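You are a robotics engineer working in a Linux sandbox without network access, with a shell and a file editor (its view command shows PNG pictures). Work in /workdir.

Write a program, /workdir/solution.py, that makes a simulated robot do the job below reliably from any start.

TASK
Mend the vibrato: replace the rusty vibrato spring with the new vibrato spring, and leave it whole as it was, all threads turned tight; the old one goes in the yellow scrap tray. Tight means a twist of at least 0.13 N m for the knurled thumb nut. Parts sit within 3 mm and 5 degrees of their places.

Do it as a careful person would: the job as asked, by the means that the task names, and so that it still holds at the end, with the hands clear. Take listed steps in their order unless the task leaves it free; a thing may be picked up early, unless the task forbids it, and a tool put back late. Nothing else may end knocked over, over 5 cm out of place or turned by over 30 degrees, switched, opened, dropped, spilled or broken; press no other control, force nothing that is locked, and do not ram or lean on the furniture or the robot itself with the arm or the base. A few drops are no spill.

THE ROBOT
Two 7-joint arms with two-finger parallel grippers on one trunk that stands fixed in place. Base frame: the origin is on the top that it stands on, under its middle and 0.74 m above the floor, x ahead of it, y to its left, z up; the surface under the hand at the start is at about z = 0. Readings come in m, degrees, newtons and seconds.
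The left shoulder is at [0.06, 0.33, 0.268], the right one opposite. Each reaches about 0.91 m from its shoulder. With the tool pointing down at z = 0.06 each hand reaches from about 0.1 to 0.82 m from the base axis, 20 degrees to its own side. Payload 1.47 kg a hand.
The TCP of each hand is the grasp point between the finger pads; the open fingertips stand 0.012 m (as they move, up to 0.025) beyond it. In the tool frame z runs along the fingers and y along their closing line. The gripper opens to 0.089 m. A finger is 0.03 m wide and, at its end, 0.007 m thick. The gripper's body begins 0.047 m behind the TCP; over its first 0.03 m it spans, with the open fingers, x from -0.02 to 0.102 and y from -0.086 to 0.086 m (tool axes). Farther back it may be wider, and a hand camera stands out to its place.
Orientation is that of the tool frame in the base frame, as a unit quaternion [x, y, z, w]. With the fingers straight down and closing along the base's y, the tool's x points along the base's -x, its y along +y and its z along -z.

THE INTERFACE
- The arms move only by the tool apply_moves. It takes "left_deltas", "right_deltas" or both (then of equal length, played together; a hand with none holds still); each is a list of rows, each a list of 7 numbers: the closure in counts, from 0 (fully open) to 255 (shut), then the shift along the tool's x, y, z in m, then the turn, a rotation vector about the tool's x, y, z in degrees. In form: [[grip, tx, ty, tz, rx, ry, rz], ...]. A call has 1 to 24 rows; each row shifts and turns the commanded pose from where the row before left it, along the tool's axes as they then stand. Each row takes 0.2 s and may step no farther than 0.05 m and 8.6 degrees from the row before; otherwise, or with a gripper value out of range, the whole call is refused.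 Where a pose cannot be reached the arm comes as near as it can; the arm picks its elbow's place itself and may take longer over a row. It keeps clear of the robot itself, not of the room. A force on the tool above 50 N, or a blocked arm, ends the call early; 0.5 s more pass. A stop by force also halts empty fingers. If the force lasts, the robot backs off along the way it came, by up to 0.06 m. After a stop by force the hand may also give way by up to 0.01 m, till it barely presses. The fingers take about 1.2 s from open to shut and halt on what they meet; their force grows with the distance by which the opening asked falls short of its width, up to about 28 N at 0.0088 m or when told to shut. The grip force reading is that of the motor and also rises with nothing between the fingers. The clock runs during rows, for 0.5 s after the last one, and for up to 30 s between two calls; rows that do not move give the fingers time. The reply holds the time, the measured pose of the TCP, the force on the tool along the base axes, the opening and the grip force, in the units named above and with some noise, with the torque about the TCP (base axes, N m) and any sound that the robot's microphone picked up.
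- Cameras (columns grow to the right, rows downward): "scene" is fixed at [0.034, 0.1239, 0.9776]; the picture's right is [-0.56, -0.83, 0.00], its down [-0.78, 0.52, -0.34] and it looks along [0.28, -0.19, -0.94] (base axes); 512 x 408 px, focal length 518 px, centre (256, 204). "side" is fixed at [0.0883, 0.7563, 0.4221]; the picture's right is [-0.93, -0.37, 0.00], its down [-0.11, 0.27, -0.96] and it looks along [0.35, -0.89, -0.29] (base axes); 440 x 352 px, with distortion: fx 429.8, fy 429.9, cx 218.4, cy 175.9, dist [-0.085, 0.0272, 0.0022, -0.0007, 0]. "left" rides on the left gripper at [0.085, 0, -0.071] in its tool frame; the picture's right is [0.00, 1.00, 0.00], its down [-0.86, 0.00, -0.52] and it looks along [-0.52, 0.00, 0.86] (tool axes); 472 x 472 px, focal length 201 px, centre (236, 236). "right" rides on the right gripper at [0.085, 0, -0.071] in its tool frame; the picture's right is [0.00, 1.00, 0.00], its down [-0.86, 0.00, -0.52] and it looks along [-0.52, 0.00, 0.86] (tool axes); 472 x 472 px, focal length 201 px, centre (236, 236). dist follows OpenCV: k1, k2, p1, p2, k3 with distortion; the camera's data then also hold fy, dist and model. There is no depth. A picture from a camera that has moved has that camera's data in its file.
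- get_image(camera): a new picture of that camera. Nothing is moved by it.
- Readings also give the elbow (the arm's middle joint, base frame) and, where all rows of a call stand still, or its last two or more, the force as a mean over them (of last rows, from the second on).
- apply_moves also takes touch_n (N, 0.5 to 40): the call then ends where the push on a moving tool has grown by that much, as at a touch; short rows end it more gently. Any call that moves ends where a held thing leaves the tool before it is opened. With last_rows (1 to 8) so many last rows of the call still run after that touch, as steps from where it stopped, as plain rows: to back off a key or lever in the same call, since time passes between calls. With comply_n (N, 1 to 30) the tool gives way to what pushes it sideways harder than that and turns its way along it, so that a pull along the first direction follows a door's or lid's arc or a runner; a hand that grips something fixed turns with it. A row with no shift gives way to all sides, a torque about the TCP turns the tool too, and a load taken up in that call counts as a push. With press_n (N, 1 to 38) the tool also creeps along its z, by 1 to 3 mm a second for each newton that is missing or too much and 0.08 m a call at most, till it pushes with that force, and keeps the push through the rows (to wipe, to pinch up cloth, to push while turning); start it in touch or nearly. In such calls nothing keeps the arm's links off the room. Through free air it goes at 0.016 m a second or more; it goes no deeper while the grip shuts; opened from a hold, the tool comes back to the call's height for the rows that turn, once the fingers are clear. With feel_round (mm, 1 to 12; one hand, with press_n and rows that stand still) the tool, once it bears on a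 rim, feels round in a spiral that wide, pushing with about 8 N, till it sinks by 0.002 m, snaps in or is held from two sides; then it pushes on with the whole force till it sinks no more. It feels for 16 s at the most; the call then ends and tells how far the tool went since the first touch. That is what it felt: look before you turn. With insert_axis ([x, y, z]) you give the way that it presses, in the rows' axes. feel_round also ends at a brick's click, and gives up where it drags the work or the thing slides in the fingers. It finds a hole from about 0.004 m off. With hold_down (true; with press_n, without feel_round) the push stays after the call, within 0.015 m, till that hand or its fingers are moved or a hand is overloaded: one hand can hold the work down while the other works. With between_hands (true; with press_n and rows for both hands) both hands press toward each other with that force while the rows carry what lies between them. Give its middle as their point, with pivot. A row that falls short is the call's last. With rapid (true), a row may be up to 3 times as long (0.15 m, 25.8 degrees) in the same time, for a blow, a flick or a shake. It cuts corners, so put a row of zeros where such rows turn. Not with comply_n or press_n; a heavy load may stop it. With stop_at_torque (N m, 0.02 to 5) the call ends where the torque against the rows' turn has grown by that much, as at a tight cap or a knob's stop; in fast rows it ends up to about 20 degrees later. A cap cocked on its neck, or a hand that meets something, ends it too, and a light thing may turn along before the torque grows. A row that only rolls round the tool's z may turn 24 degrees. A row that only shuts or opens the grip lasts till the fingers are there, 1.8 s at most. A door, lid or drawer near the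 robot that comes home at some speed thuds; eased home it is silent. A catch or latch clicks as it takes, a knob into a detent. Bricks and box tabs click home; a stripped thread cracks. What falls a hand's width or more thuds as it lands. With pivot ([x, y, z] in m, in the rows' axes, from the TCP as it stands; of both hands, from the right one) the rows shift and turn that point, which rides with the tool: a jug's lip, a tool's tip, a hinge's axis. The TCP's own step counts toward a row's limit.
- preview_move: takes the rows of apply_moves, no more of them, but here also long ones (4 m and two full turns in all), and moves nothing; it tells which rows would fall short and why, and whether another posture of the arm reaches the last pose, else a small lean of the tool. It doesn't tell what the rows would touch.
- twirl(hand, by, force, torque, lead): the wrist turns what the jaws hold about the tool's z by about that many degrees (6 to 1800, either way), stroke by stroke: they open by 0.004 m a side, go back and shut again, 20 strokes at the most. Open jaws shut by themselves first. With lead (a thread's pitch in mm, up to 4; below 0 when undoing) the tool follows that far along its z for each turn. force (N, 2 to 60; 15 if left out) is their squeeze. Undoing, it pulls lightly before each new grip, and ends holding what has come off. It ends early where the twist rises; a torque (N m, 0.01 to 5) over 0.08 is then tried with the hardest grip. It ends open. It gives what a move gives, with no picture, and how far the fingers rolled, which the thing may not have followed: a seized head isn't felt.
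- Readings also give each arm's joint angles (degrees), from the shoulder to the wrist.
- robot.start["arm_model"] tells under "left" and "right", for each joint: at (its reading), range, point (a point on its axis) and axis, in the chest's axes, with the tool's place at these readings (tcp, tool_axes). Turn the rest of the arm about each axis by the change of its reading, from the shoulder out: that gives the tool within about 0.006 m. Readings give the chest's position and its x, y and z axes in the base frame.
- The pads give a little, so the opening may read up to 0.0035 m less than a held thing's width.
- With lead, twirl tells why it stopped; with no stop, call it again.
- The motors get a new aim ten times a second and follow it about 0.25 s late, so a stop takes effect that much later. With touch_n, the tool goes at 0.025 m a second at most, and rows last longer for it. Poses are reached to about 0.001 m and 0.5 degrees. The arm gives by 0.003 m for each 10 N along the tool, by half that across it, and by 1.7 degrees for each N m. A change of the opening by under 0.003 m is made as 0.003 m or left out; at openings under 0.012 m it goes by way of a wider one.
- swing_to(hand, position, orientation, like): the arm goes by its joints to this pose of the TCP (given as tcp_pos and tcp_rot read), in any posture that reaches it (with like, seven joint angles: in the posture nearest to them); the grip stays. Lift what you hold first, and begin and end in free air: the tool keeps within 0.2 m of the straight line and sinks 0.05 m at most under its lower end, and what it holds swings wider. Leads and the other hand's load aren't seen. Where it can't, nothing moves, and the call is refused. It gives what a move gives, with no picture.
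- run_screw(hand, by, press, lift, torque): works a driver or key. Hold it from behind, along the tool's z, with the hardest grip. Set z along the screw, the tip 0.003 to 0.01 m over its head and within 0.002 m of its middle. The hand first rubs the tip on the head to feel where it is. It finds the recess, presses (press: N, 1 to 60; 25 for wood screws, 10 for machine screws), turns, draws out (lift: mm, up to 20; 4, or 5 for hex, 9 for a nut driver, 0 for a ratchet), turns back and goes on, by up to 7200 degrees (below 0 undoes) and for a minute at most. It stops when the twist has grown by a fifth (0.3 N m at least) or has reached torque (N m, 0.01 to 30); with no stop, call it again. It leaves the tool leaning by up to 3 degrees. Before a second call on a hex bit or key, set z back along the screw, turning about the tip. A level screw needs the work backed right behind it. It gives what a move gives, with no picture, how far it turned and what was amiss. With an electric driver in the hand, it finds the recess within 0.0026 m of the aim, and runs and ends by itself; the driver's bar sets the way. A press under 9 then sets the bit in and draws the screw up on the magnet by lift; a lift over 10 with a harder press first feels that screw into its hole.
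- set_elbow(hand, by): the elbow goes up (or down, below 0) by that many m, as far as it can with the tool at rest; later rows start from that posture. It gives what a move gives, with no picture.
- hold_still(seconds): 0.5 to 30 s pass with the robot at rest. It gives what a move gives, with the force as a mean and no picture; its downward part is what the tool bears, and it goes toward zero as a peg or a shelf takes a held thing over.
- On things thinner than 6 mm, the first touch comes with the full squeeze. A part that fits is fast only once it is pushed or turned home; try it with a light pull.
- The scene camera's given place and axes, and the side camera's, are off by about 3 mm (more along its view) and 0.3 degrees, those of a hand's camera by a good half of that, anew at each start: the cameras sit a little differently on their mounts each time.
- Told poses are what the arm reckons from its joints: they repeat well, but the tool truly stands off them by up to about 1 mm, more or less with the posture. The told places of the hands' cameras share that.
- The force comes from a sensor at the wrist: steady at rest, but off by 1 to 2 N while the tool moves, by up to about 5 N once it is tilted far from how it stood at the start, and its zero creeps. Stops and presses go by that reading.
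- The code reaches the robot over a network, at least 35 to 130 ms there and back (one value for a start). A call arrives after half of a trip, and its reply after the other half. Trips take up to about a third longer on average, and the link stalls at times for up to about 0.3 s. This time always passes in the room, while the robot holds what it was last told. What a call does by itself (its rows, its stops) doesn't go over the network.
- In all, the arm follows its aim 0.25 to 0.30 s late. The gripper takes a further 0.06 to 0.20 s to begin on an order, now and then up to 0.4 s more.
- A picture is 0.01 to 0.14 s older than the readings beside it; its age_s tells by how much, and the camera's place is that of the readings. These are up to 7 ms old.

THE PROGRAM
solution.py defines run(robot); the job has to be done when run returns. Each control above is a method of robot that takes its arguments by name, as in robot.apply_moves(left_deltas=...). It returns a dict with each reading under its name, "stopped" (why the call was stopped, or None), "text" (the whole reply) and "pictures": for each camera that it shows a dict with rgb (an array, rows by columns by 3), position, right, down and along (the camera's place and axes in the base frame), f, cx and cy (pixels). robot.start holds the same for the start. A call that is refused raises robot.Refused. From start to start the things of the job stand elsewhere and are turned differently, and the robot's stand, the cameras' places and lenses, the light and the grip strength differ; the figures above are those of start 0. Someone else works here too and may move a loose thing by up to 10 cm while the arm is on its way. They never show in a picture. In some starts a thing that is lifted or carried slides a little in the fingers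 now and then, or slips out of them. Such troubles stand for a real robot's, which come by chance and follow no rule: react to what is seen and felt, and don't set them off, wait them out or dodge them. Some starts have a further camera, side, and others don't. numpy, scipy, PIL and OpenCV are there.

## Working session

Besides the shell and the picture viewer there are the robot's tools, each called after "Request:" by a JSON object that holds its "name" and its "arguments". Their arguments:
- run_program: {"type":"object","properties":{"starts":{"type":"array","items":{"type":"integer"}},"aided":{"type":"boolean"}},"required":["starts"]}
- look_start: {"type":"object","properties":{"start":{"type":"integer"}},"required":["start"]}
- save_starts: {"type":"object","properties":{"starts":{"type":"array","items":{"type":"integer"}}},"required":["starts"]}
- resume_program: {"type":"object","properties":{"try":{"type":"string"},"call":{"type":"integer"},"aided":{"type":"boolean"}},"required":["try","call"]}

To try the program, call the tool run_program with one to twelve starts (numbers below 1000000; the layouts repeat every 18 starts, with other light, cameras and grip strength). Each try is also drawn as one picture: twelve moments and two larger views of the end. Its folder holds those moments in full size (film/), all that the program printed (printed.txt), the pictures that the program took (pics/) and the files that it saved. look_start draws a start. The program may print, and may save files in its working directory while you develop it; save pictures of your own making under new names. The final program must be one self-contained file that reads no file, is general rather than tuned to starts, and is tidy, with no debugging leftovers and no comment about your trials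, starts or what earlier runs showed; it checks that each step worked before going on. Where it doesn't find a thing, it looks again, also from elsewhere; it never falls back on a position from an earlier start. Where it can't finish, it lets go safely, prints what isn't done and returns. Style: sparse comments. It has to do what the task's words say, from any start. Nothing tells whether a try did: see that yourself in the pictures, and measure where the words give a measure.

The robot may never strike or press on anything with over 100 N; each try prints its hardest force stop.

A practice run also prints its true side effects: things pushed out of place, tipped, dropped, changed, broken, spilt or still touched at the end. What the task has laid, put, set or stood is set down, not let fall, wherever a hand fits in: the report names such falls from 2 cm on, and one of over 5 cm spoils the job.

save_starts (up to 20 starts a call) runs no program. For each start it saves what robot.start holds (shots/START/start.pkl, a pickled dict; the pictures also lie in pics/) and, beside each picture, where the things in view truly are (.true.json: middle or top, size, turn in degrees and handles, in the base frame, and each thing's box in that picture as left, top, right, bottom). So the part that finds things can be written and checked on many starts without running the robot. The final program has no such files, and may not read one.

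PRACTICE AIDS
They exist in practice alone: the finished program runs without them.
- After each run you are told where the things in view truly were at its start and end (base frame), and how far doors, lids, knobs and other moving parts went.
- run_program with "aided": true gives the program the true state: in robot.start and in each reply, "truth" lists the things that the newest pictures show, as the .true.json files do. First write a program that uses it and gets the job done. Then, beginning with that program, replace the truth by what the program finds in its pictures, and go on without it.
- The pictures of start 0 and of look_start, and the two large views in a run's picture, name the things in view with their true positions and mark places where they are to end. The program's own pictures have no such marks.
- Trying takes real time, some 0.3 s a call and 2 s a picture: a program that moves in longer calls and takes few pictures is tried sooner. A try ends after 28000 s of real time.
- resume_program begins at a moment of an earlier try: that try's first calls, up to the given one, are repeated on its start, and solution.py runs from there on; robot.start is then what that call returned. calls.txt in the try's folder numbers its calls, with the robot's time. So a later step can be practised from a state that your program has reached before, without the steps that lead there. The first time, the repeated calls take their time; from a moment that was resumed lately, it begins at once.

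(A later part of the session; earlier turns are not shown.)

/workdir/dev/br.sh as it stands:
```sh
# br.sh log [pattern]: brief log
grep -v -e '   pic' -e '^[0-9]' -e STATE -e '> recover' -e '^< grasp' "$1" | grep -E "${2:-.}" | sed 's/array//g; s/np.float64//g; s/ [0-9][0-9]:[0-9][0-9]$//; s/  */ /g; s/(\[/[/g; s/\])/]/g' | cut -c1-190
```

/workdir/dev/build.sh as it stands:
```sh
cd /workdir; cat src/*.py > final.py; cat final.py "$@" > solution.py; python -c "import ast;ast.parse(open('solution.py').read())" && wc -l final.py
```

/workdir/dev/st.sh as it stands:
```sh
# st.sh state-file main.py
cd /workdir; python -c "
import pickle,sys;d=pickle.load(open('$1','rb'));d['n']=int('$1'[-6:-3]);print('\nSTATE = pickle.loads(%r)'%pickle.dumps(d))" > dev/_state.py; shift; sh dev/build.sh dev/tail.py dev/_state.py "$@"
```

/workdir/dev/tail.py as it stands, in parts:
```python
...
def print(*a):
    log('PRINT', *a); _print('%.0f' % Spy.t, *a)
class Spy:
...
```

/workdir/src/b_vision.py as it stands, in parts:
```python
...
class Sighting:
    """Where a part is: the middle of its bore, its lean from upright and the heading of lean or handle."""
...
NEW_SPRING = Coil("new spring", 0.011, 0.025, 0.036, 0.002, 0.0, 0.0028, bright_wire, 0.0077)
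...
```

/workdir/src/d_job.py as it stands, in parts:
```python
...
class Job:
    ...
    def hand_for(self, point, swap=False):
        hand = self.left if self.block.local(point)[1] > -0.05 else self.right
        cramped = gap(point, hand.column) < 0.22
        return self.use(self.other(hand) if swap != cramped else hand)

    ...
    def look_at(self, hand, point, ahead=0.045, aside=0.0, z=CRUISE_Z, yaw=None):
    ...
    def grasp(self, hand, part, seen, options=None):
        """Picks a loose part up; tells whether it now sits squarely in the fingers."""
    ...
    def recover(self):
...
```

```bash
cd /workdir && cat > dev/m1.py <<'E'
def main(job):
    for x, y, h in ((0.097, 0.24, 22), (0.097, 0.24, 112), (0.145, 0.3, 70), (0.11, -0.235, 10), (0.04, 0.2, 0), (0.03, 0.0, 90)):
        seen = Sighting(np.array([x, y, 0.011]), 90, h, 1.0)
        for swap in (False, True):
            hand = job.hand_for(seen.centre, swap); n0 = Spy.n
            try:
                job.look_at(hand, seen.centre, 0.045, 0.04)
                job.grasp(hand, NEW_SPRING, seen)
            except (Setback, job.robot.Refused) as e:
                print(x, y, h, hand.name, e, Spy.n - n0, hand.position, round(hand.goal.yaw), round(hand.goal.tilt)); job.recover(); job.failed_grasps.clear()
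                if 'missed' in str(e): break
E
sh dev/st.sh runs/016_start2/state_091.st dev/m1.py
```

```text
1356 final.py
```

Request:
{"name": "resume_program", "arguments": {"try": "016_start2", "call": 91, "aided": true}}

```text
start 2: the program ran to its end; ended at 503 s after 192 calls; force stops 0; side effects: none; picture: runs/034_start2/film.png
truly, at the start (base frame, m): new vibrato spring middle [0.296, -0.081, 0.025], turned -116.0 degrees; vibrato arm middle [0.282, 0.123, 0.066], turned -90.0 degrees; fibre washer middle [0.282, 0.08, 0.072], turned -90.0 degrees; knurled thumb nut middle [0.282, 0.08, 0.079], turned -90.0 degrees; rusty vibrato spring middle [0.282, 0.08, 0.048], turned -90.0 degrees; scrap tray top [0.303, -0.155, 0.016], turned -90.0 degrees; vibrato leaflet middle [0.623, 0.118, 0.133], turned -91.0 degrees; yellow scrap tray middle [0.303, -0.155, 0.024], turned -90.0 degrees; vibrato tailpiece middle [0.318, 0.08, 0.048], turned -90.0 degrees; grey work board middle [0.333, 0.09, 0.012], turned -90.0 degrees
truly, at the end (base frame, m): new vibrato spring middle [0.296, -0.081, 0.025], turned -116.0 degrees; vibrato arm middle [0.39, 0.279, 0.017], turned -90.0 degrees; fibre washer middle [0.346, 0.205, 0.025], turned -89.0 degrees; knurled thumb nut middle [0.345, 0.205, 0.018], turned 60.0 degrees; rusty vibrato spring middle [0.302, -0.153, 0.029], turned -90.0 degrees; scrap tray top [0.303, -0.155, 0.016], turned -90.0 degrees; vibrato tailpiece middle [0.317, 0.08, 0.048], turned -90.0 degrees; grey work board middle [0.333, 0.09, 0.012], turned -90.0 degrees; polishing cloth middle [0.196, -0.48, 0.018], its own corners [[0.13, -0.416, 0.001], [0.102, -0.496, 0.023], [0.252, -0.476, 0.001],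 [0.221, -0.374, 0.001]], 25% lying open; yellow scrap tray middle [0.303, -0.155, 0.024], turned -90.0 degrees; folded red t-shirt middle [0.172, -0.742, 0.029], turned -89.0 degrees; folded red t-shirt middle [0.179, -0.739, 0.009], turned -91.0 degrees
325 0.097 0.24 22 right the right hand has no way to get at the new spring 10 [0.1037 0.1118 0.134 ] -90 0
348 0.097 0.24 22 left the grip missed the new spring 8 [0.101  0.2292 0.0317] 112 18
362 0.097 0.24 112 right the right hand has no way to get at the new spring 11 [0.0795 0.1539 0.1464] -93 0
385 0.097 0.24 112 left the grip missed the new spring 9 [0.1011 0.2298 0.0317] 112 18
399 0.145 0.3 70 right the right hand has no way to get at the new spring 9 [0.1255 0.2032 0.1472] -93 0
424 0.145 0.3 70 left the fingers met something on their way to the new spring 8 [0.1556 0.2963 0.1102] 160 18
439 0.11 -0.235 10 left the grip missed the new spring 22 [ 0.1074 -0.2234  0.0308] 100 -42
453 0.04 0.2 0 right the right hand has no way to get at the new spring 19 [0.0561 0.084  0.1644] -96 0
476 0.04 0.2 0 left the grip missed the new spring 20 [0.0402 0.1892 0.0319] 90 18
489 0.03 0.0 90 right the right hand has no way to get at the new spring 19 [ 0.0033 -0.0502  0.1383] -91 0
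502 0.03 0.0 90 left the left hand has no way to get at the new spring 19 [0.0685 0.0453 0.1314] 90 0
```

```bash
cd /workdir && sh dev/build.sh dev/tail.py && cp final.py dev/good_035.py
```

```text
1356 final.py
```

Request:
{"name": "run_program", "arguments": {"starts": [45,46,47,48,49,50,51,52,53,56,58,62], "aided": true}}

```text
start 45: the program ran to its end; ended at 660 s after 206 calls; force stops 0; side effects: none; picture: runs/035_start45/film.png
truly, at the start (base frame, m): new vibrato spring middle [0.202, -0.096, 0.013], turned 15.0 degrees; vibrato arm middle [0.282, 0.123, 0.066], turned -90.0 degrees; fibre washer middle [0.282, 0.08, 0.072], turned -90.0 degrees; knurled thumb nut middle [0.282, 0.08, 0.079], turned -90.0 degrees; rusty vibrato spring middle [0.282, 0.08, 0.048], turned -90.0 degrees; scrap tray top [0.315, -0.151, 0.016], turned -77.0 degrees; vibrato tailpiece middle [0.318, 0.08, 0.048], turned -90.0 degrees; yellow scrap tray middle [0.315, -0.151, 0.024], turned -77.0 degrees; grey work board middle [0.333, 0.09, 0.012], turned -90.0 degrees; vibrato leaflet middle [0.609, 0.009, 0.133], turned -95.0 degrees
truly, at the end (base frame, m): new vibrato spring middle [0.283, 0.081, 0.048], turned 104.0 degrees; vibrato arm middle [0.283, 0.124, 0.066], turned -91.0 degrees; fibre washer middle [0.282, 0.081, 0.072], turned -91.0 degrees; knurled thumb nut middle [0.282, 0.081, 0.079], turned 77.0 degrees; rusty vibrato spring middle [0.314, -0.152, 0.029], turned -90.0 degrees; scrap tray top [0.315, -0.15, 0.016], turned -77.0 degrees; polishing cloth middle [0.196, -0.48, 0.018], its own corners [[0.13, -0.416, 0.001], [0.102, -0.496, 0.023], [0.252, -0.476, 0.001], [0.221, -0.374, 0.001]], 25% lying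 open; yellow scrap tray middle [0.315, -0.15, 0.024], turned -77.0 degrees; folded red t-shirt middle [0.172, -0.742, 0.029], turned -89.0 degrees; folded red t-shirt middle [0.179, -0.739, 0.009], turned -91.0 degrees
660 The vibrato is mended.

start 46: the program ran to its end; ended at 676 s after 219 calls; force stops 0; side effects: none; picture: runs/035_start46/film.png
truly, at the start (base frame, m): new vibrato spring middle [0.193, -0.119, 0.011], turned 90.0 degrees; vibrato arm middle [0.282, 0.123, 0.066], turned -90.0 degrees; fibre washer middle [0.282, 0.08, 0.072], turned -90.0 degrees; knurled thumb nut middle [0.282, 0.08, 0.079], turned -90.0 degrees; rusty vibrato spring middle [0.282, 0.08, 0.048], turned -90.0 degrees; scrap tray top [0.303, -0.155, 0.016], turned -90.0 degrees; vibrato leaflet middle [0.612, 0.127, 0.133], turned -91.0 degrees; vibrato tailpiece middle [0.318, 0.08, 0.048], turned -90.0 degrees; grey work board middle [0.333, 0.09, 0.012], turned -90.0 degrees; yellow scrap tray middle [0.303, -0.155, 0.024], turned -90.0 degrees
truly, at the end (base frame, m): new vibrato spring middle [0.281, 0.081, 0.048], turned 164.0 degrees; vibrato arm middle [0.282, 0.123, 0.066], turned -90.0 degrees; fibre washer middle [0.282, 0.08, 0.072], turned -91.0 degrees; knurled thumb nut middle [0.282, 0.08, 0.079], turned 76.0 degrees; rusty vibrato spring middle [0.304, -0.156, 0.029], turned -90.0 degrees; scrap tray top [0.303, -0.155, 0.016], turned -90.0 degrees; polishing cloth middle [0.196, -0.48, 0.018], its own corners [[0.13, -0.416, 0.001], [0.102, -0.496, 0.023], [0.252, -0.476, 0.001], [0.221, -0.374, 0.001]], 25% lying open; yellow scrap tray middle [0.303, -0.155, 0.024], turned -90.0 degrees; folded red t-shirt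 middle [0.172, -0.742, 0.029], turned -89.0 degrees; folded red t-shirt middle [0.179, -0.739, 0.009], turned -91.0 degrees
676 The vibrato is mended.

start 47: the program ran to its end; ended at 729 s after 240 calls; force stops 0; side effects: none; picture: runs/035_start47/film.png
truly, at the start (base frame, m): new vibrato spring middle [0.211, -0.093, 0.013], turned -34.0 degrees; vibrato arm middle [0.282, 0.123, 0.066], turned -90.0 degrees; fibre washer middle [0.282, 0.08, 0.072], turned -90.0 degrees; knurled thumb nut middle [0.282, 0.08, 0.079], turned -90.0 degrees; scrap tray top [0.303, -0.155, 0.016], turned -90.0 degrees; vibrato tailpiece middle [0.318, 0.08, 0.048], turned -90.0 degrees; yellow scrap tray middle [0.303, -0.155, 0.024], turned -90.0 degrees; grey work board middle [0.333, 0.09, 0.012], turned -90.0 degrees; vibrato leaflet middle [0.602, 0.119, 0.133], turned -81.0 degrees
truly, at the end (base frame, m): new vibrato spring middle [0.283, 0.081, 0.048], turned 51.0 degrees; vibrato arm middle [0.283, 0.123, 0.066], turned -91.0 degrees; fibre washer middle [0.283, 0.08, 0.072], turned -69.0 degrees; knurled thumb nut middle [0.282, 0.08, 0.079], turned 78.0 degrees; rusty vibrato spring middle [0.304, -0.156, 0.029], turned -90.0 degrees; scrap tray top [0.304, -0.155, 0.016], turned -90.0 degrees; polishing cloth middle [0.196, -0.48, 0.018], its own corners [[0.13, -0.416, 0.001], [0.102, -0.496, 0.023], [0.252, -0.476, 0.001], [0.221, -0.374, 0.001]], 25% lying open; yellow scrap tray middle [0.304, -0.155, 0.024], turned -90.0 degrees; folded red t-shirt middle [0.172, -0.742, 0.029], turned -89.0 degrees; folded red t-shirt middle [0.179, -0.739, 0.009], turned -91.0 degrees
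486 Setback: the washer slipped out of the fingers.
729 The vibrato is mended.

start 48: the program ran to its end; ended at 645 s after 198 calls; force stops 0; side effects: none; picture: runs/035_start48/film.png
truly, at the start (base frame, m): new vibrato spring middle [0.194, -0.117, 0.013], turned -28.0 degrees; vibrato arm middle [0.282, 0.123, 0.066], turned -90.0 degrees; fibre washer middle [0.282, 0.08, 0.072], turned -90.0 degrees; knurled thumb nut middle [0.282, 0.08, 0.079], turned -90.0 degrees; rusty vibrato spring middle [0.282, 0.08, 0.048], turned -90.0 degrees; scrap tray top [0.303, -0.155, 0.016], turned -90.0 degrees; vibrato tailpiece middle [0.318, 0.08, 0.048], turned -90.0 degrees; grey work board middle [0.333, 0.09, 0.012], turned -90.0 degrees; yellow scrap tray middle [0.303, -0.155, 0.024], turned -90.0 degrees; vibrato leaflet middle [0.616, 0.095, 0.133], turned -89.0 degrees
truly, at the end (base frame, m): new vibrato spring middle [0.282, 0.079, 0.048], turned -28.0 degrees; vibrato arm middle [0.282, 0.123, 0.066], turned -90.0 degrees; fibre washer middle [0.282, 0.08, 0.072], turned -90.0 degrees; knurled thumb nut middle [0.282, 0.08, 0.079], turned 72.0 degrees; rusty vibrato spring middle [0.301, -0.155, 0.029], turned -90.0 degrees; scrap tray top [0.303, -0.155, 0.016], turned -90.0 degrees; polishing cloth middle [0.196, -0.48, 0.018], its own corners [[0.13, -0.416, 0.001], [0.102, -0.496, 0.023], [0.252, -0.476, 0.001], [0.221, -0.374, 0.001]], 25% lying open; yellow scrap tray middle [0.303, -0.155, 0.024], turned -90.0 degrees; folded red t-shirt middle [0.172, -0.742, 0.029], turned -89.0 degrees; folded red t-shirt middle [0.179, -0.739, 0.009], turned -91.0 degrees
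645 The vibrato is mended.

start 49: the program ran to its end; ended at 701 s after 226 calls; force stops 0; side effects: none; picture: runs/035_start49/film.png
truly, at the start (base frame, m): new vibrato spring middle [0.233, -0.084, 0.025], turned -43.0 degrees; vibrato arm middle [0.282, 0.123, 0.066], turned -90.0 degrees; fibre washer middle [0.282, 0.08, 0.072], turned -90.0 degrees; knurled thumb nut middle [0.282, 0.08, 0.079], turned -90.0 degrees; rusty vibrato spring middle [0.282, 0.08, 0.048], turned -90.0 degrees; scrap tray top [0.303, -0.155, 0.016], turned -90.0 degrees; yellow scrap tray middle [0.303, -0.155, 0.024], turned -90.0 degrees; vibrato tailpiece middle [0.318, 0.08, 0.048], turned -90.0 degrees; grey work board middle [0.333, 0.09, 0.012], turned -90.0 degrees; vibrato leaflet middle [0.603, -0.011, 0.133], turned -88.0 degrees
truly, at the end (base frame, m): new vibrato spring middle [0.281, 0.082, 0.048], turned -43.0 degrees; vibrato arm middle [0.282, 0.124, 0.066], turned -91.0 degrees; fibre washer middle [0.281, 0.08, 0.072], turned -92.0 degrees; knurled thumb nut middle [0.281, 0.081, 0.079], turned 69.0 degrees; rusty vibrato spring middle [0.302, -0.154, 0.029], turned -90.0 degrees; scrap tray top [0.302, -0.154, 0.016], turned -90.0 degrees; polishing cloth middle [0.196, -0.48, 0.018], its own corners [[0.13, -0.416, 0.001], [0.102, -0.496, 0.023], [0.252, -0.476, 0.001], [0.221, -0.374, 0.001]], 25% lying open; yellow scrap tray middle [0.302, -0.154, 0.024], turned -90.0 degrees; folded red t-shirt middle [0.172, -0.742, 0.029], turned -89.0 degrees; folded red t-shirt middle [0.179, -0.739, 0.009], turned -91.0 degrees
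415 Setback: the vibrato arm slipped out of the fingers.
701 The vibrato is mended.

start 50: the program ran to its end; ended at 495 s after 181 calls; force stops 0; side effects: none; picture: runs/035_start50/film.png
truly, at the start (base frame, m): new vibrato spring middle [0.334, -0.171, 0.025], turned 41.0 degrees; vibrato arm middle [0.282, 0.023, 0.066], turned -90.0 degrees; fibre washer middle [0.282, -0.02, 0.072], turned -90.0 degrees; knurled thumb nut middle [0.282, -0.02, 0.079], turned -90.0 degrees; rusty vibrato spring middle [0.282, -0.02, 0.048], turned -90.0 degrees; scrap tray top [0.303, -0.255, 0.016], turned -90.0 degrees; vibrato tailpiece middle [0.318, -0.02, 0.048], turned -90.0 degrees; grey work board middle [0.333, -0.01, 0.012], turned -90.0 degrees; vibrato leaflet middle [0.615, 0.023, 0.133], turned -91.0 degrees; polishing cloth middle [0.196, -0.58, 0.018], its own corners [[0.13, -0.516, 0.001], [0.101, -0.596, 0.023], [0.252, -0.576, 0.001], [0.221, -0.474, 0.001]], 25% lying open; folded red t-shirt middle [0.172, -0.842, 0.029], turned -89.0 degrees; folded red t-shirt middle [0.179, -0.839, 0.009], turned -91.0 degrees; yellow scrap tray middle [0.303, -0.255, 0.024], turned -90.0 degrees; t-shirt basket middle [0.568, -0.84, 0.045], turned -90.0 degrees
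truly, at the end (base frame, m): new vibrato spring middle [0.296, -0.171, 0.025], turned 39.0 degrees; vibrato arm middle [0.393, 0.178, 0.017], turned -90.0 degrees; fibre washer middle [0.418, 0.052, 0.025], turned -90.0 degrees; knurled thumb nut middle [0.418, 0.053, 0.018], turned -90.0 degrees; rusty vibrato spring middle [0.303, -0.256, 0.029], turned -90.0 degrees; scrap tray top [0.303, -0.255, 0.016], turned -90.0 degrees; polishing cloth middle [0.196, -0.58, 0.018], its own corners [[0.13, -0.516, 0.001], [0.101, -0.596, 0.023], [0.252, -0.576, 0.001], [0.221, -0.474, 0.001]], 25% lying open; yellow scrap tray middle [0.303, -0.255, 0.024], turned -90.0 degrees
342 Setback: the new spring slipped out of the fingers.
364 Setback: the grip missed the new spring.
389 Setback: the grip missed the new spring.
411 Setback: the grip missed the new spring.
429 Setback: the fingers met something on their way to the new spring.
446 Setback: the fingers met something on their way to the new spring.
471 Setback: the fingers met something on their way to the new spring.
490 Setback: the fingers met something on their way to the new spring.
495 Not done: fit the new spring, fit the vibrato arm, fit the washer, fit the thumb nut.

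start 51: the program ran to its end; ended at 659 s after 206 calls; force stops 0; side effects: none; picture: runs/035_start51/film.png
truly, at the start (base frame, m): new vibrato spring middle [0.273, -0.065, 0.025], turned -90.0 degrees; vibrato arm middle [0.282, 0.123, 0.066], turned -90.0 degrees; fibre washer middle [0.282, 0.08, 0.072], turned -90.0 degrees; knurled thumb nut middle [0.282, 0.08, 0.079], turned -90.0 degrees; rusty vibrato spring middle [0.282, 0.08, 0.048], turned -90.0 degrees; scrap tray top [0.258, -0.163, 0.016], turned -116.0 degrees; yellow scrap tray middle [0.258, -0.163, 0.024], turned -116.0 degrees; vibrato tailpiece middle [0.318, 0.08, 0.048], turned -90.0 degrees; grey work board middle [0.333, 0.09, 0.012], turned -90.0 degrees; vibrato leaflet middle [0.625, 0.103, 0.133], turned -88.0 degrees
truly, at the end (base frame, m): new vibrato spring middle [0.282, 0.081, 0.048], turned -90.0 degrees; vibrato arm middle [0.282, 0.124, 0.066], turned -91.0 degrees; fibre washer middle [0.281, 0.08, 0.072], turned -90.0 degrees; knurled thumb nut middle [0.282, 0.081, 0.079], turned 76.0 degrees; rusty vibrato spring middle [0.259, -0.163, 0.029], turned -89.0 degrees; scrap tray top [0.258, -0.163, 0.016], turned -116.0 degrees; polishing cloth middle [0.196, -0.48, 0.018], its own corners [[0.13, -0.416, 0.001], [0.102, -0.496, 0.023], [0.252, -0.476, 0.001], [0.221, -0.374, 0.001]], 25% lying open; yellow scrap tray middle [0.258, -0.163, 0.024], turned -116.0 degrees; folded red t-shirt middle [0.172, -0.742, 0.029], turned -89.0 degrees; folded red t-shirt middle [0.179, -0.739, 0.009], turned -91.0 degrees
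465 Setback: the grip missed the thumb nut.
659 The vibrato is mended.

start 52: the program ran to its end; ended at 633 s after 205 calls; force stops 0; side effects: none; picture: runs/035_start52/film.png
truly, at the start (base frame, m): new vibrato spring middle [0.347, -0.078, 0.025], turned 136.0 degrees; vibrato arm middle [0.282, 0.123, 0.066], turned -90.0 degrees; fibre washer middle [0.282, 0.08, 0.072], turned -90.0 degrees; knurled thumb nut middle [0.282, 0.08, 0.079], turned -90.0 degrees; rusty vibrato spring middle [0.282, 0.08, 0.048], turned -90.0 degrees; scrap tray top [0.235, -0.153, 0.016], turned 153.0 degrees; vibrato leaflet middle [0.619, 0.096, 0.133], turned -87.0 degrees; vibrato tailpiece middle [0.318, 0.08, 0.048], turned -90.0 degrees; grey work board middle [0.333, 0.09, 0.012], turned -90.0 degrees; yellow scrap tray middle [0.235, -0.153, 0.024], turned 153.0 degrees
truly, at the end (base frame, m): new vibrato spring middle [0.281, 0.08, 0.048], turned 135.0 degrees; vibrato arm middle [0.282, 0.124, 0.066], turned -91.0 degrees; fibre washer middle [0.282, 0.081, 0.072], turned -91.0 degrees; knurled thumb nut middle [0.282, 0.08, 0.079], turned 77.0 degrees; rusty vibrato spring middle [0.234, -0.152, 0.029], turned -90.0 degrees; scrap tray top [0.236, -0.152, 0.016], turned 152.0 degrees; polishing cloth middle [0.196, -0.48, 0.018], its own corners [[0.13, -0.416, 0.001], [0.102, -0.496, 0.023], [0.252, -0.476, 0.001], [0.221, -0.374, 0.001]], 25% lying open; yellow scrap tray middle [0.236, -0.152, 0.024], turned 152.0 degrees; folded red t-shirt middle [0.172, -0.742, 0.029], turned -89.0 degrees; folded red t-shirt middle [0.179, -0.739, 0.009], turned -91.0 degrees
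633 The vibrato is mended.

start 53: the program ran to its end; ended at 653 s after 211 calls; force stops 0; side effects: none; picture: runs/035_start53/film.png
truly, at the start (base frame, m): new vibrato spring middle [0.193, -0.138, 0.011], turned 88.0 degrees; vibrato arm middle [0.282, 0.123, 0.066], turned -90.0 degrees; fibre washer middle [0.282, 0.08, 0.072], turned -90.0 degrees; knurled thumb nut middle [0.282, 0.08, 0.079], turned -90.0 degrees; rusty vibrato spring middle [0.282, 0.08, 0.048], turned -90.0 degrees; scrap tray top [0.303, -0.155, 0.016], turned -90.0 degrees; yellow scrap tray middle [0.303, -0.155, 0.024], turned -90.0 degrees; vibrato leaflet middle [0.606, 0.084, 0.133], turned -93.0 degrees; vibrato tailpiece middle [0.318, 0.08, 0.048], turned -90.0 degrees; grey work board middle [0.333, 0.09, 0.012], turned -90.0 degrees
truly, at the end (base frame, m): new vibrato spring middle [0.282, 0.08, 0.048], turned -167.0 degrees; vibrato arm middle [0.281, 0.123, 0.066], turned -90.0 degrees; fibre washer middle [0.281, 0.079, 0.072], turned -90.0 degrees; knurled thumb nut middle [0.281, 0.08, 0.079], turned 77.0 degrees; rusty vibrato spring middle [0.304, -0.155, 0.029], turned -90.0 degrees; scrap tray top [0.303, -0.155, 0.016], turned -90.0 degrees; polishing cloth middle [0.196, -0.48, 0.018], its own corners [[0.13, -0.416, 0.001], [0.102, -0.496, 0.023], [0.252, -0.476, 0.001], [0.221, -0.374, 0.001]], 25% lying open; yellow scrap tray middle [0.303, -0.155, 0.024], turned -90.0 degrees; folded red t-shirt middle [0.172, -0.742, 0.029], turned -89.0 degrees; folded red t-shirt middle [0.179, -0.739, 0.009], turned -91.0 degrees
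652 The vibrato is mended.

start 56: the program ran to its end; ended at 629 s after 197 calls; force stops 0; side effects: none; picture: runs/035_start56/film.png
truly, at the start (base frame, m): new vibrato spring middle [0.296, -0.081, 0.025], turned -116.0 degrees; vibrato arm middle [0.282, 0.123, 0.066], turned -90.0 degrees; fibre washer middle [0.282, 0.08, 0.072], turned -90.0 degrees; knurled thumb nut middle [0.282, 0.08, 0.079], turned -90.0 degrees; rusty vibrato spring middle [0.282, 0.08, 0.048], turned -90.0 degrees; scrap tray top [0.303, -0.155, 0.016], turned -90.0 degrees; vibrato leaflet middle [0.623, 0.118, 0.133], turned -91.0 degrees; vibrato tailpiece middle [0.318, 0.08, 0.048], turned -90.0 degrees; grey work board middle [0.333, 0.09, 0.012], turned -90.0 degrees; yellow scrap tray middle [0.303, -0.155, 0.024], turned -90.0 degrees
truly, at the end (base frame, m): new vibrato spring middle [0.282, 0.08, 0.048], turned -116.0 degrees; vibrato arm middle [0.282, 0.123, 0.066], turned -90.0 degrees; fibre washer middle [0.281, 0.08, 0.072], turned -90.0 degrees; knurled thumb nut middle [0.282, 0.08, 0.079], turned 75.0 degrees; rusty vibrato spring middle [0.304, -0.154, 0.029], turned -90.0 degrees; scrap tray top [0.303, -0.155, 0.016], turned -90.0 degrees; polishing cloth middle [0.196, -0.48, 0.018], its own corners [[0.13, -0.416, 0.001], [0.102, -0.496, 0.023], [0.252, -0.476, 0.001], [0.221, -0.374, 0.001]], 25% lying open; yellow scrap tray middle [0.303, -0.155, 0.024], turned -90.0 degrees; folded red t-shirt middle [0.172, -0.742, 0.029], turned -89.0 degrees; folded red t-shirt middle [0.179, -0.739, 0.009], turned -91.0 degrees
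629 The vibrato is mended.

start 58: the program ran to its end; ended at 705 s after 270 calls; force stops 0; side effects: none; picture: runs/035_start58/film.png
truly, at the start (base frame, m): new vibrato spring middle [0.086, -0.164, 0.013], turned -6.0 degrees; vibrato arm middle [0.182, 0.073, 0.066], turned -90.0 degrees; fibre washer middle [0.182, 0.03, 0.072], turned -90.0 degrees; knurled thumb nut middle [0.182, 0.03, 0.079], turned -90.0 degrees; rusty vibrato spring middle [0.182, 0.03, 0.048], turned -90.0 degrees; scrap tray top [0.203, -0.205, 0.016], turned -90.0 degrees; vibrato leaflet middle [0.521, -0.041, 0.133], turned -91.0 degrees; vibrato tailpiece middle [0.218, 0.03, 0.048], turned -90.0 degrees; grey work board middle [0.233, 0.04, 0.012], turned -90.0 degrees; yellow scrap tray middle [0.203, -0.205, 0.024], turned -90.0 degrees
truly, at the end (base frame, m): new vibrato spring middle [0.182, 0.03, 0.048], turned -7.0 degrees; vibrato arm middle [0.182, 0.073, 0.066], turned -90.0 degrees; fibre washer middle [0.182, 0.03, 0.072], turned -91.0 degrees; knurled thumb nut middle [0.182, 0.031, 0.079], turned 76.0 degrees; rusty vibrato spring middle [0.204, -0.205, 0.029], turned -90.0 degrees; scrap tray top [0.203, -0.205, 0.016], turned -90.0 degrees; polishing cloth middle [0.096, -0.53, 0.018], its own corners [[0.03, -0.466, 0.001], [0.002, -0.546, 0.023], [0.152, -0.526, 0.001], [0.121, -0.424, 0.001]], 25% lying open; yellow scrap tray middle [0.203, -0.205, 0.024], turned -90.0 degrees
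326 Setback: the left hand has no way to get at the new spring.
329 Setback: the left hand has no way to get at the new spring.
705 The vibrato is mended.

start 62: the program ran to its end; ended at 650 s after 212 calls; force stops 0; side effects: none; picture: runs/035_start62/film.png
truly, at the start (base frame, m): new vibrato spring middle [0.259, -0.066, 0.025], turned -64.0 degrees; vibrato arm middle [0.282, 0.123, 0.066], turned -90.0 degrees; fibre washer middle [0.282, 0.08, 0.072], turned -90.0 degrees; knurled thumb nut middle [0.282, 0.08, 0.079], turned -90.0 degrees; rusty vibrato spring middle [0.282, 0.08, 0.048], turned -90.0 degrees; scrap tray top [0.264, -0.16, 0.016], turned -37.0 degrees; vibrato tailpiece middle [0.318, 0.08, 0.048], turned -90.0 degrees; grey work board middle [0.333, 0.09, 0.012], turned -90.0 degrees; vibrato leaflet middle [0.615, -0.026, 0.133], turned -88.0 degrees; yellow scrap tray middle [0.264, -0.16, 0.024], turned -37.0 degrees
truly, at the end (base frame, m): new vibrato spring middle [0.282, 0.08, 0.048], turned -64.0 degrees; vibrato arm middle [0.282, 0.123, 0.066], turned -90.0 degrees; fibre washer middle [0.281, 0.08, 0.072], turned -90.0 degrees; knurled thumb nut middle [0.282, 0.08, 0.079], turned 75.0 degrees; rusty vibrato spring middle [0.264, -0.16, 0.029], turned -90.0 degrees; scrap tray top [0.264, -0.16, 0.016], turned -37.0 degrees; polishing cloth middle [0.196, -0.48, 0.018], its own corners [[0.13, -0.416, 0.001], [0.101, -0.496, 0.023], [0.252, -0.476, 0.001], [0.221, -0.374, 0.001]], 25% lying open; yellow scrap tray middle [0.264, -0.16, 0.024], turned -37.0 degrees; folded red t-shirt middle [0.172, -0.742, 0.029], turned -89.0 degrees; folded red t-shirt middle [0.179, -0.739,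 0.009], turned -91.0 degrees
650 The vibrato is mended.
```

```bash
cd /workdir && sh dev/br.sh runs/035_start50/log.txt | tail -80
```

```text
> find_block
< find_block None ([ 0.2856, -0.0207, 0. ], (0.09), [0.318, -0.02, 0.048], -90.0))
> calibrate left
< calibrate None ([ 0.2833, -0.0198, 0. ], (0.05), [0.318, -0.02, 0.048], -90.0), [ 1.2585, -1.5305, -3.5 ])
> calibrate right
< calibrate None ([ 0.2809, -0.0192, 0. ], (-0.03), [0.318, -0.02, 0.048], -90.0), [-0.0314, -0.6722, 0.375 ])
< find_tray True (Frame(origin=[ 0.2949, -0.2552, 0. ], angle=0), [0.303, -0.255, 0.024], -90.0))
> take_from_stud left thumb nut
< register None ([ 0.2832, -0.0193, 0. ], (-0.03), [0.318, -0.02, 0.048], -90.0))
> set_down left 
< choose P[0.4182 0.0527 0.0394] 90 0) 
> take_from_stud left washer
< register None ([ 0.2824, -0.0196, 0. ], (-0.19), [0.317, -0.02, 0.048], -90.0))
> set_down left 
< choose P[0.4179 0.0522 0.0441] 90 0) 
> take_from_stud left vibrato arm
< register None ([ 0.2829, -0.0197, 0. ], (-0.06), [0.317, -0.02, 0.048], -90.0))
> set_down left 
< choose P[0.3931 0.135 0.0384] 90 0) 
> take_from_stud right rusty spring
< register None ([ 0.2811, -0.0193, 0. ], (-0.03), [0.318, -0.02, 0.048], -90.0))
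< find_tray True (Frame(origin=[ 0.3031, -0.2553, 0. ], angle=175), [0.303, -0.255, 0.024], -90.0))
> set_down right 
< choose P[ 0.3031 -0.2559 0.0514] -90 0) 
> inspect right rusty spring S[ 0.3031 -0.2556 0.0287] lean 0 head 90.0 q 1.00)
< inspect S[ 0.3023 -0.2553 0.0285] lean 0 head 0.0 q 0.80) ('truth', ([ 0.303, -0.256, 0.029], -90.0, 0), 'err', [-0.7, 0.7, -0.5])
< find_tray True (Frame(origin=[ 0.3031, -0.2553, 0. ], angle=175), [0.303, -0.255, 0.024], -90.0))
> inspect right new spring S[ 0.3271 -0.1693 0.02 ] lean 0 head 0.0 q 0.00)
< inspect S[ 0.3334 -0.1698 0.0245] lean 0 head 0.0 q 0.86) ('truth', ([ 0.334, -0.171, 0.025], 41.0, 0), 'err', [-0.6, 1.2, -0.5])
> grasp right new spring S[ 0.3334 -0.1698 0.0245] lean 0 head 0.0 q 0.86)
< choose P[ 0.3334 -0.1698 0.0475] -90 0) 
> put_on_stud right
PRINT Setback: the new spring slipped out of the fingers.
> inspect left new spring S[ 0.2811 -0.0193 0.0485] lean 0 head 90.0 q 1.00)
< inspect S[0.2811 0.0225 0.0415] lean 90 head 180.0 q 0.62) ('truth', ([ 0.297, -0.172, 0.025], 39.0, 0), 'err', [-15.9, 194.5, 16.5])
> grasp left new spring S[0.2811 0.0225 0.0415] lean 90 head 180.0 q 0.62)
< choose P[0.2636 0.0225 0.06 ] 0 18) 
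PRINT Setback: the grip missed the new spring.
> inspect right new spring S[0.2811 0.0225 0.0415] lean 90 head 180.0 q 0.62)
< inspect S[0.2801 0.0251 0.0415] lean 90 head 0.0 q 0.78) ('truth', ([ 0.297, -0.172, 0.025], 39.0, 0), 'err', [-16.9, 197.1, 16.5])
> grasp right new spring S[0.2801 0.0251 0.0415] lean 90 head 0.0 q 0.78)
< choose P[0.2844 0.0251 0.0643] -180 18) 
PRINT Setback: the grip missed the new spring.
> inspect left new spring S[0.2801 0.0251 0.0415] lean 90 head 0.0 q 0.78)
< inspect S[0.3046 0.0238 0.041 ] lean 90 head 90.0 q 0.68) ('truth', ([ 0.297, -0.172, 0.025], 39.0, 0), 'err', [ 7.6, 195.8, 16. ])
> grasp left new spring S[0.3046 0.0238 0.041 ] lean 90 head 90.0 q 0.68)
< choose P[0.3122 0.0238 0.0631] 180 9) 
PRINT Setback: the grip missed the new spring.
> inspect left new spring S[0.3046 0.0238 0.041 ] lean 90 head 90.0 q 0.68)
< inspect S[0.3515 0.0375 0.04 ] lean 90 head 78.8 q 0.56) ('truth', ([ 0.296, -0.171, 0.025], 39.0, 0), 'err', [ 55.5, 208.5, 15. ])
> grasp left new spring S[0.3515 0.0375 0.04 ] lean 90 head 78.8 q 0.56)
< choose P[0.355 0.0547 0.0585] 259 18) 
PRINT Setback: the fingers met something on their way to the new spring.
> inspect right new spring S[0.3515 0.0375 0.04 ] lean 90 head 78.8 q 0.56)
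< inspect S[0.3346 0.0435 0.0455] lean 90 head 90.0 q 0.89) ('truth', ([ 0.296, -0.171, 0.025], 39.0, 0), 'err', [ 38.6, 214.5, 20.5])
> grasp right new spring S[0.3346 0.0435 0.0455] lean 90 head 90.0 q 0.89)
< choose P[0.3346 0.0544 0.0661] -90 18) 
PRINT Setback: the fingers met something on their way to the new spring.
> inspect left new spring S[0.3346 0.0435 0.0455] lean 90 head 90.0 q 0.89)
< inspect S[0.3315 0.0392 0.04 ] lean 90 head 90.0 q 0.58) ('truth', ([ 0.296, -0.171, 0.025], 39.0, 0), 'err', [ 35.5, 210.2, 15. ])
> grasp left new spring S[0.3315 0.0392 0.04 ] lean 90 head 90.0 q 0.58)
< choose P[0.3315 0.0502 0.063 ] 270 0) 
PRINT Setback: the fingers met something on their way to the new spring.
> inspect left new spring S[0.3315 0.0392 0.04 ] lean 90 head 90.0 q 0.58)
< inspect S[0.3426 0.0455 0.0255] lean 90 head 90.0 q 0.74) ('truth', ([ 0.296, -0.171, 0.025], 39.0, 0), 'err', [ 46.6, 216.5, 0.5])
> grasp left new spring S[0.3426 0.0455 0.0255] lean 90 head 90.0 q 0.74)
< choose P[0.3426 0.0565 0.0485] 270 0) 
PRINT Setback: the fingers met something on their way to the new spring.
PRINT Not done: fit the new spring, fit the vibrato arm, fit the washer, fit the thumb nut.
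REAL 882.0028007030487 16.959984905
```

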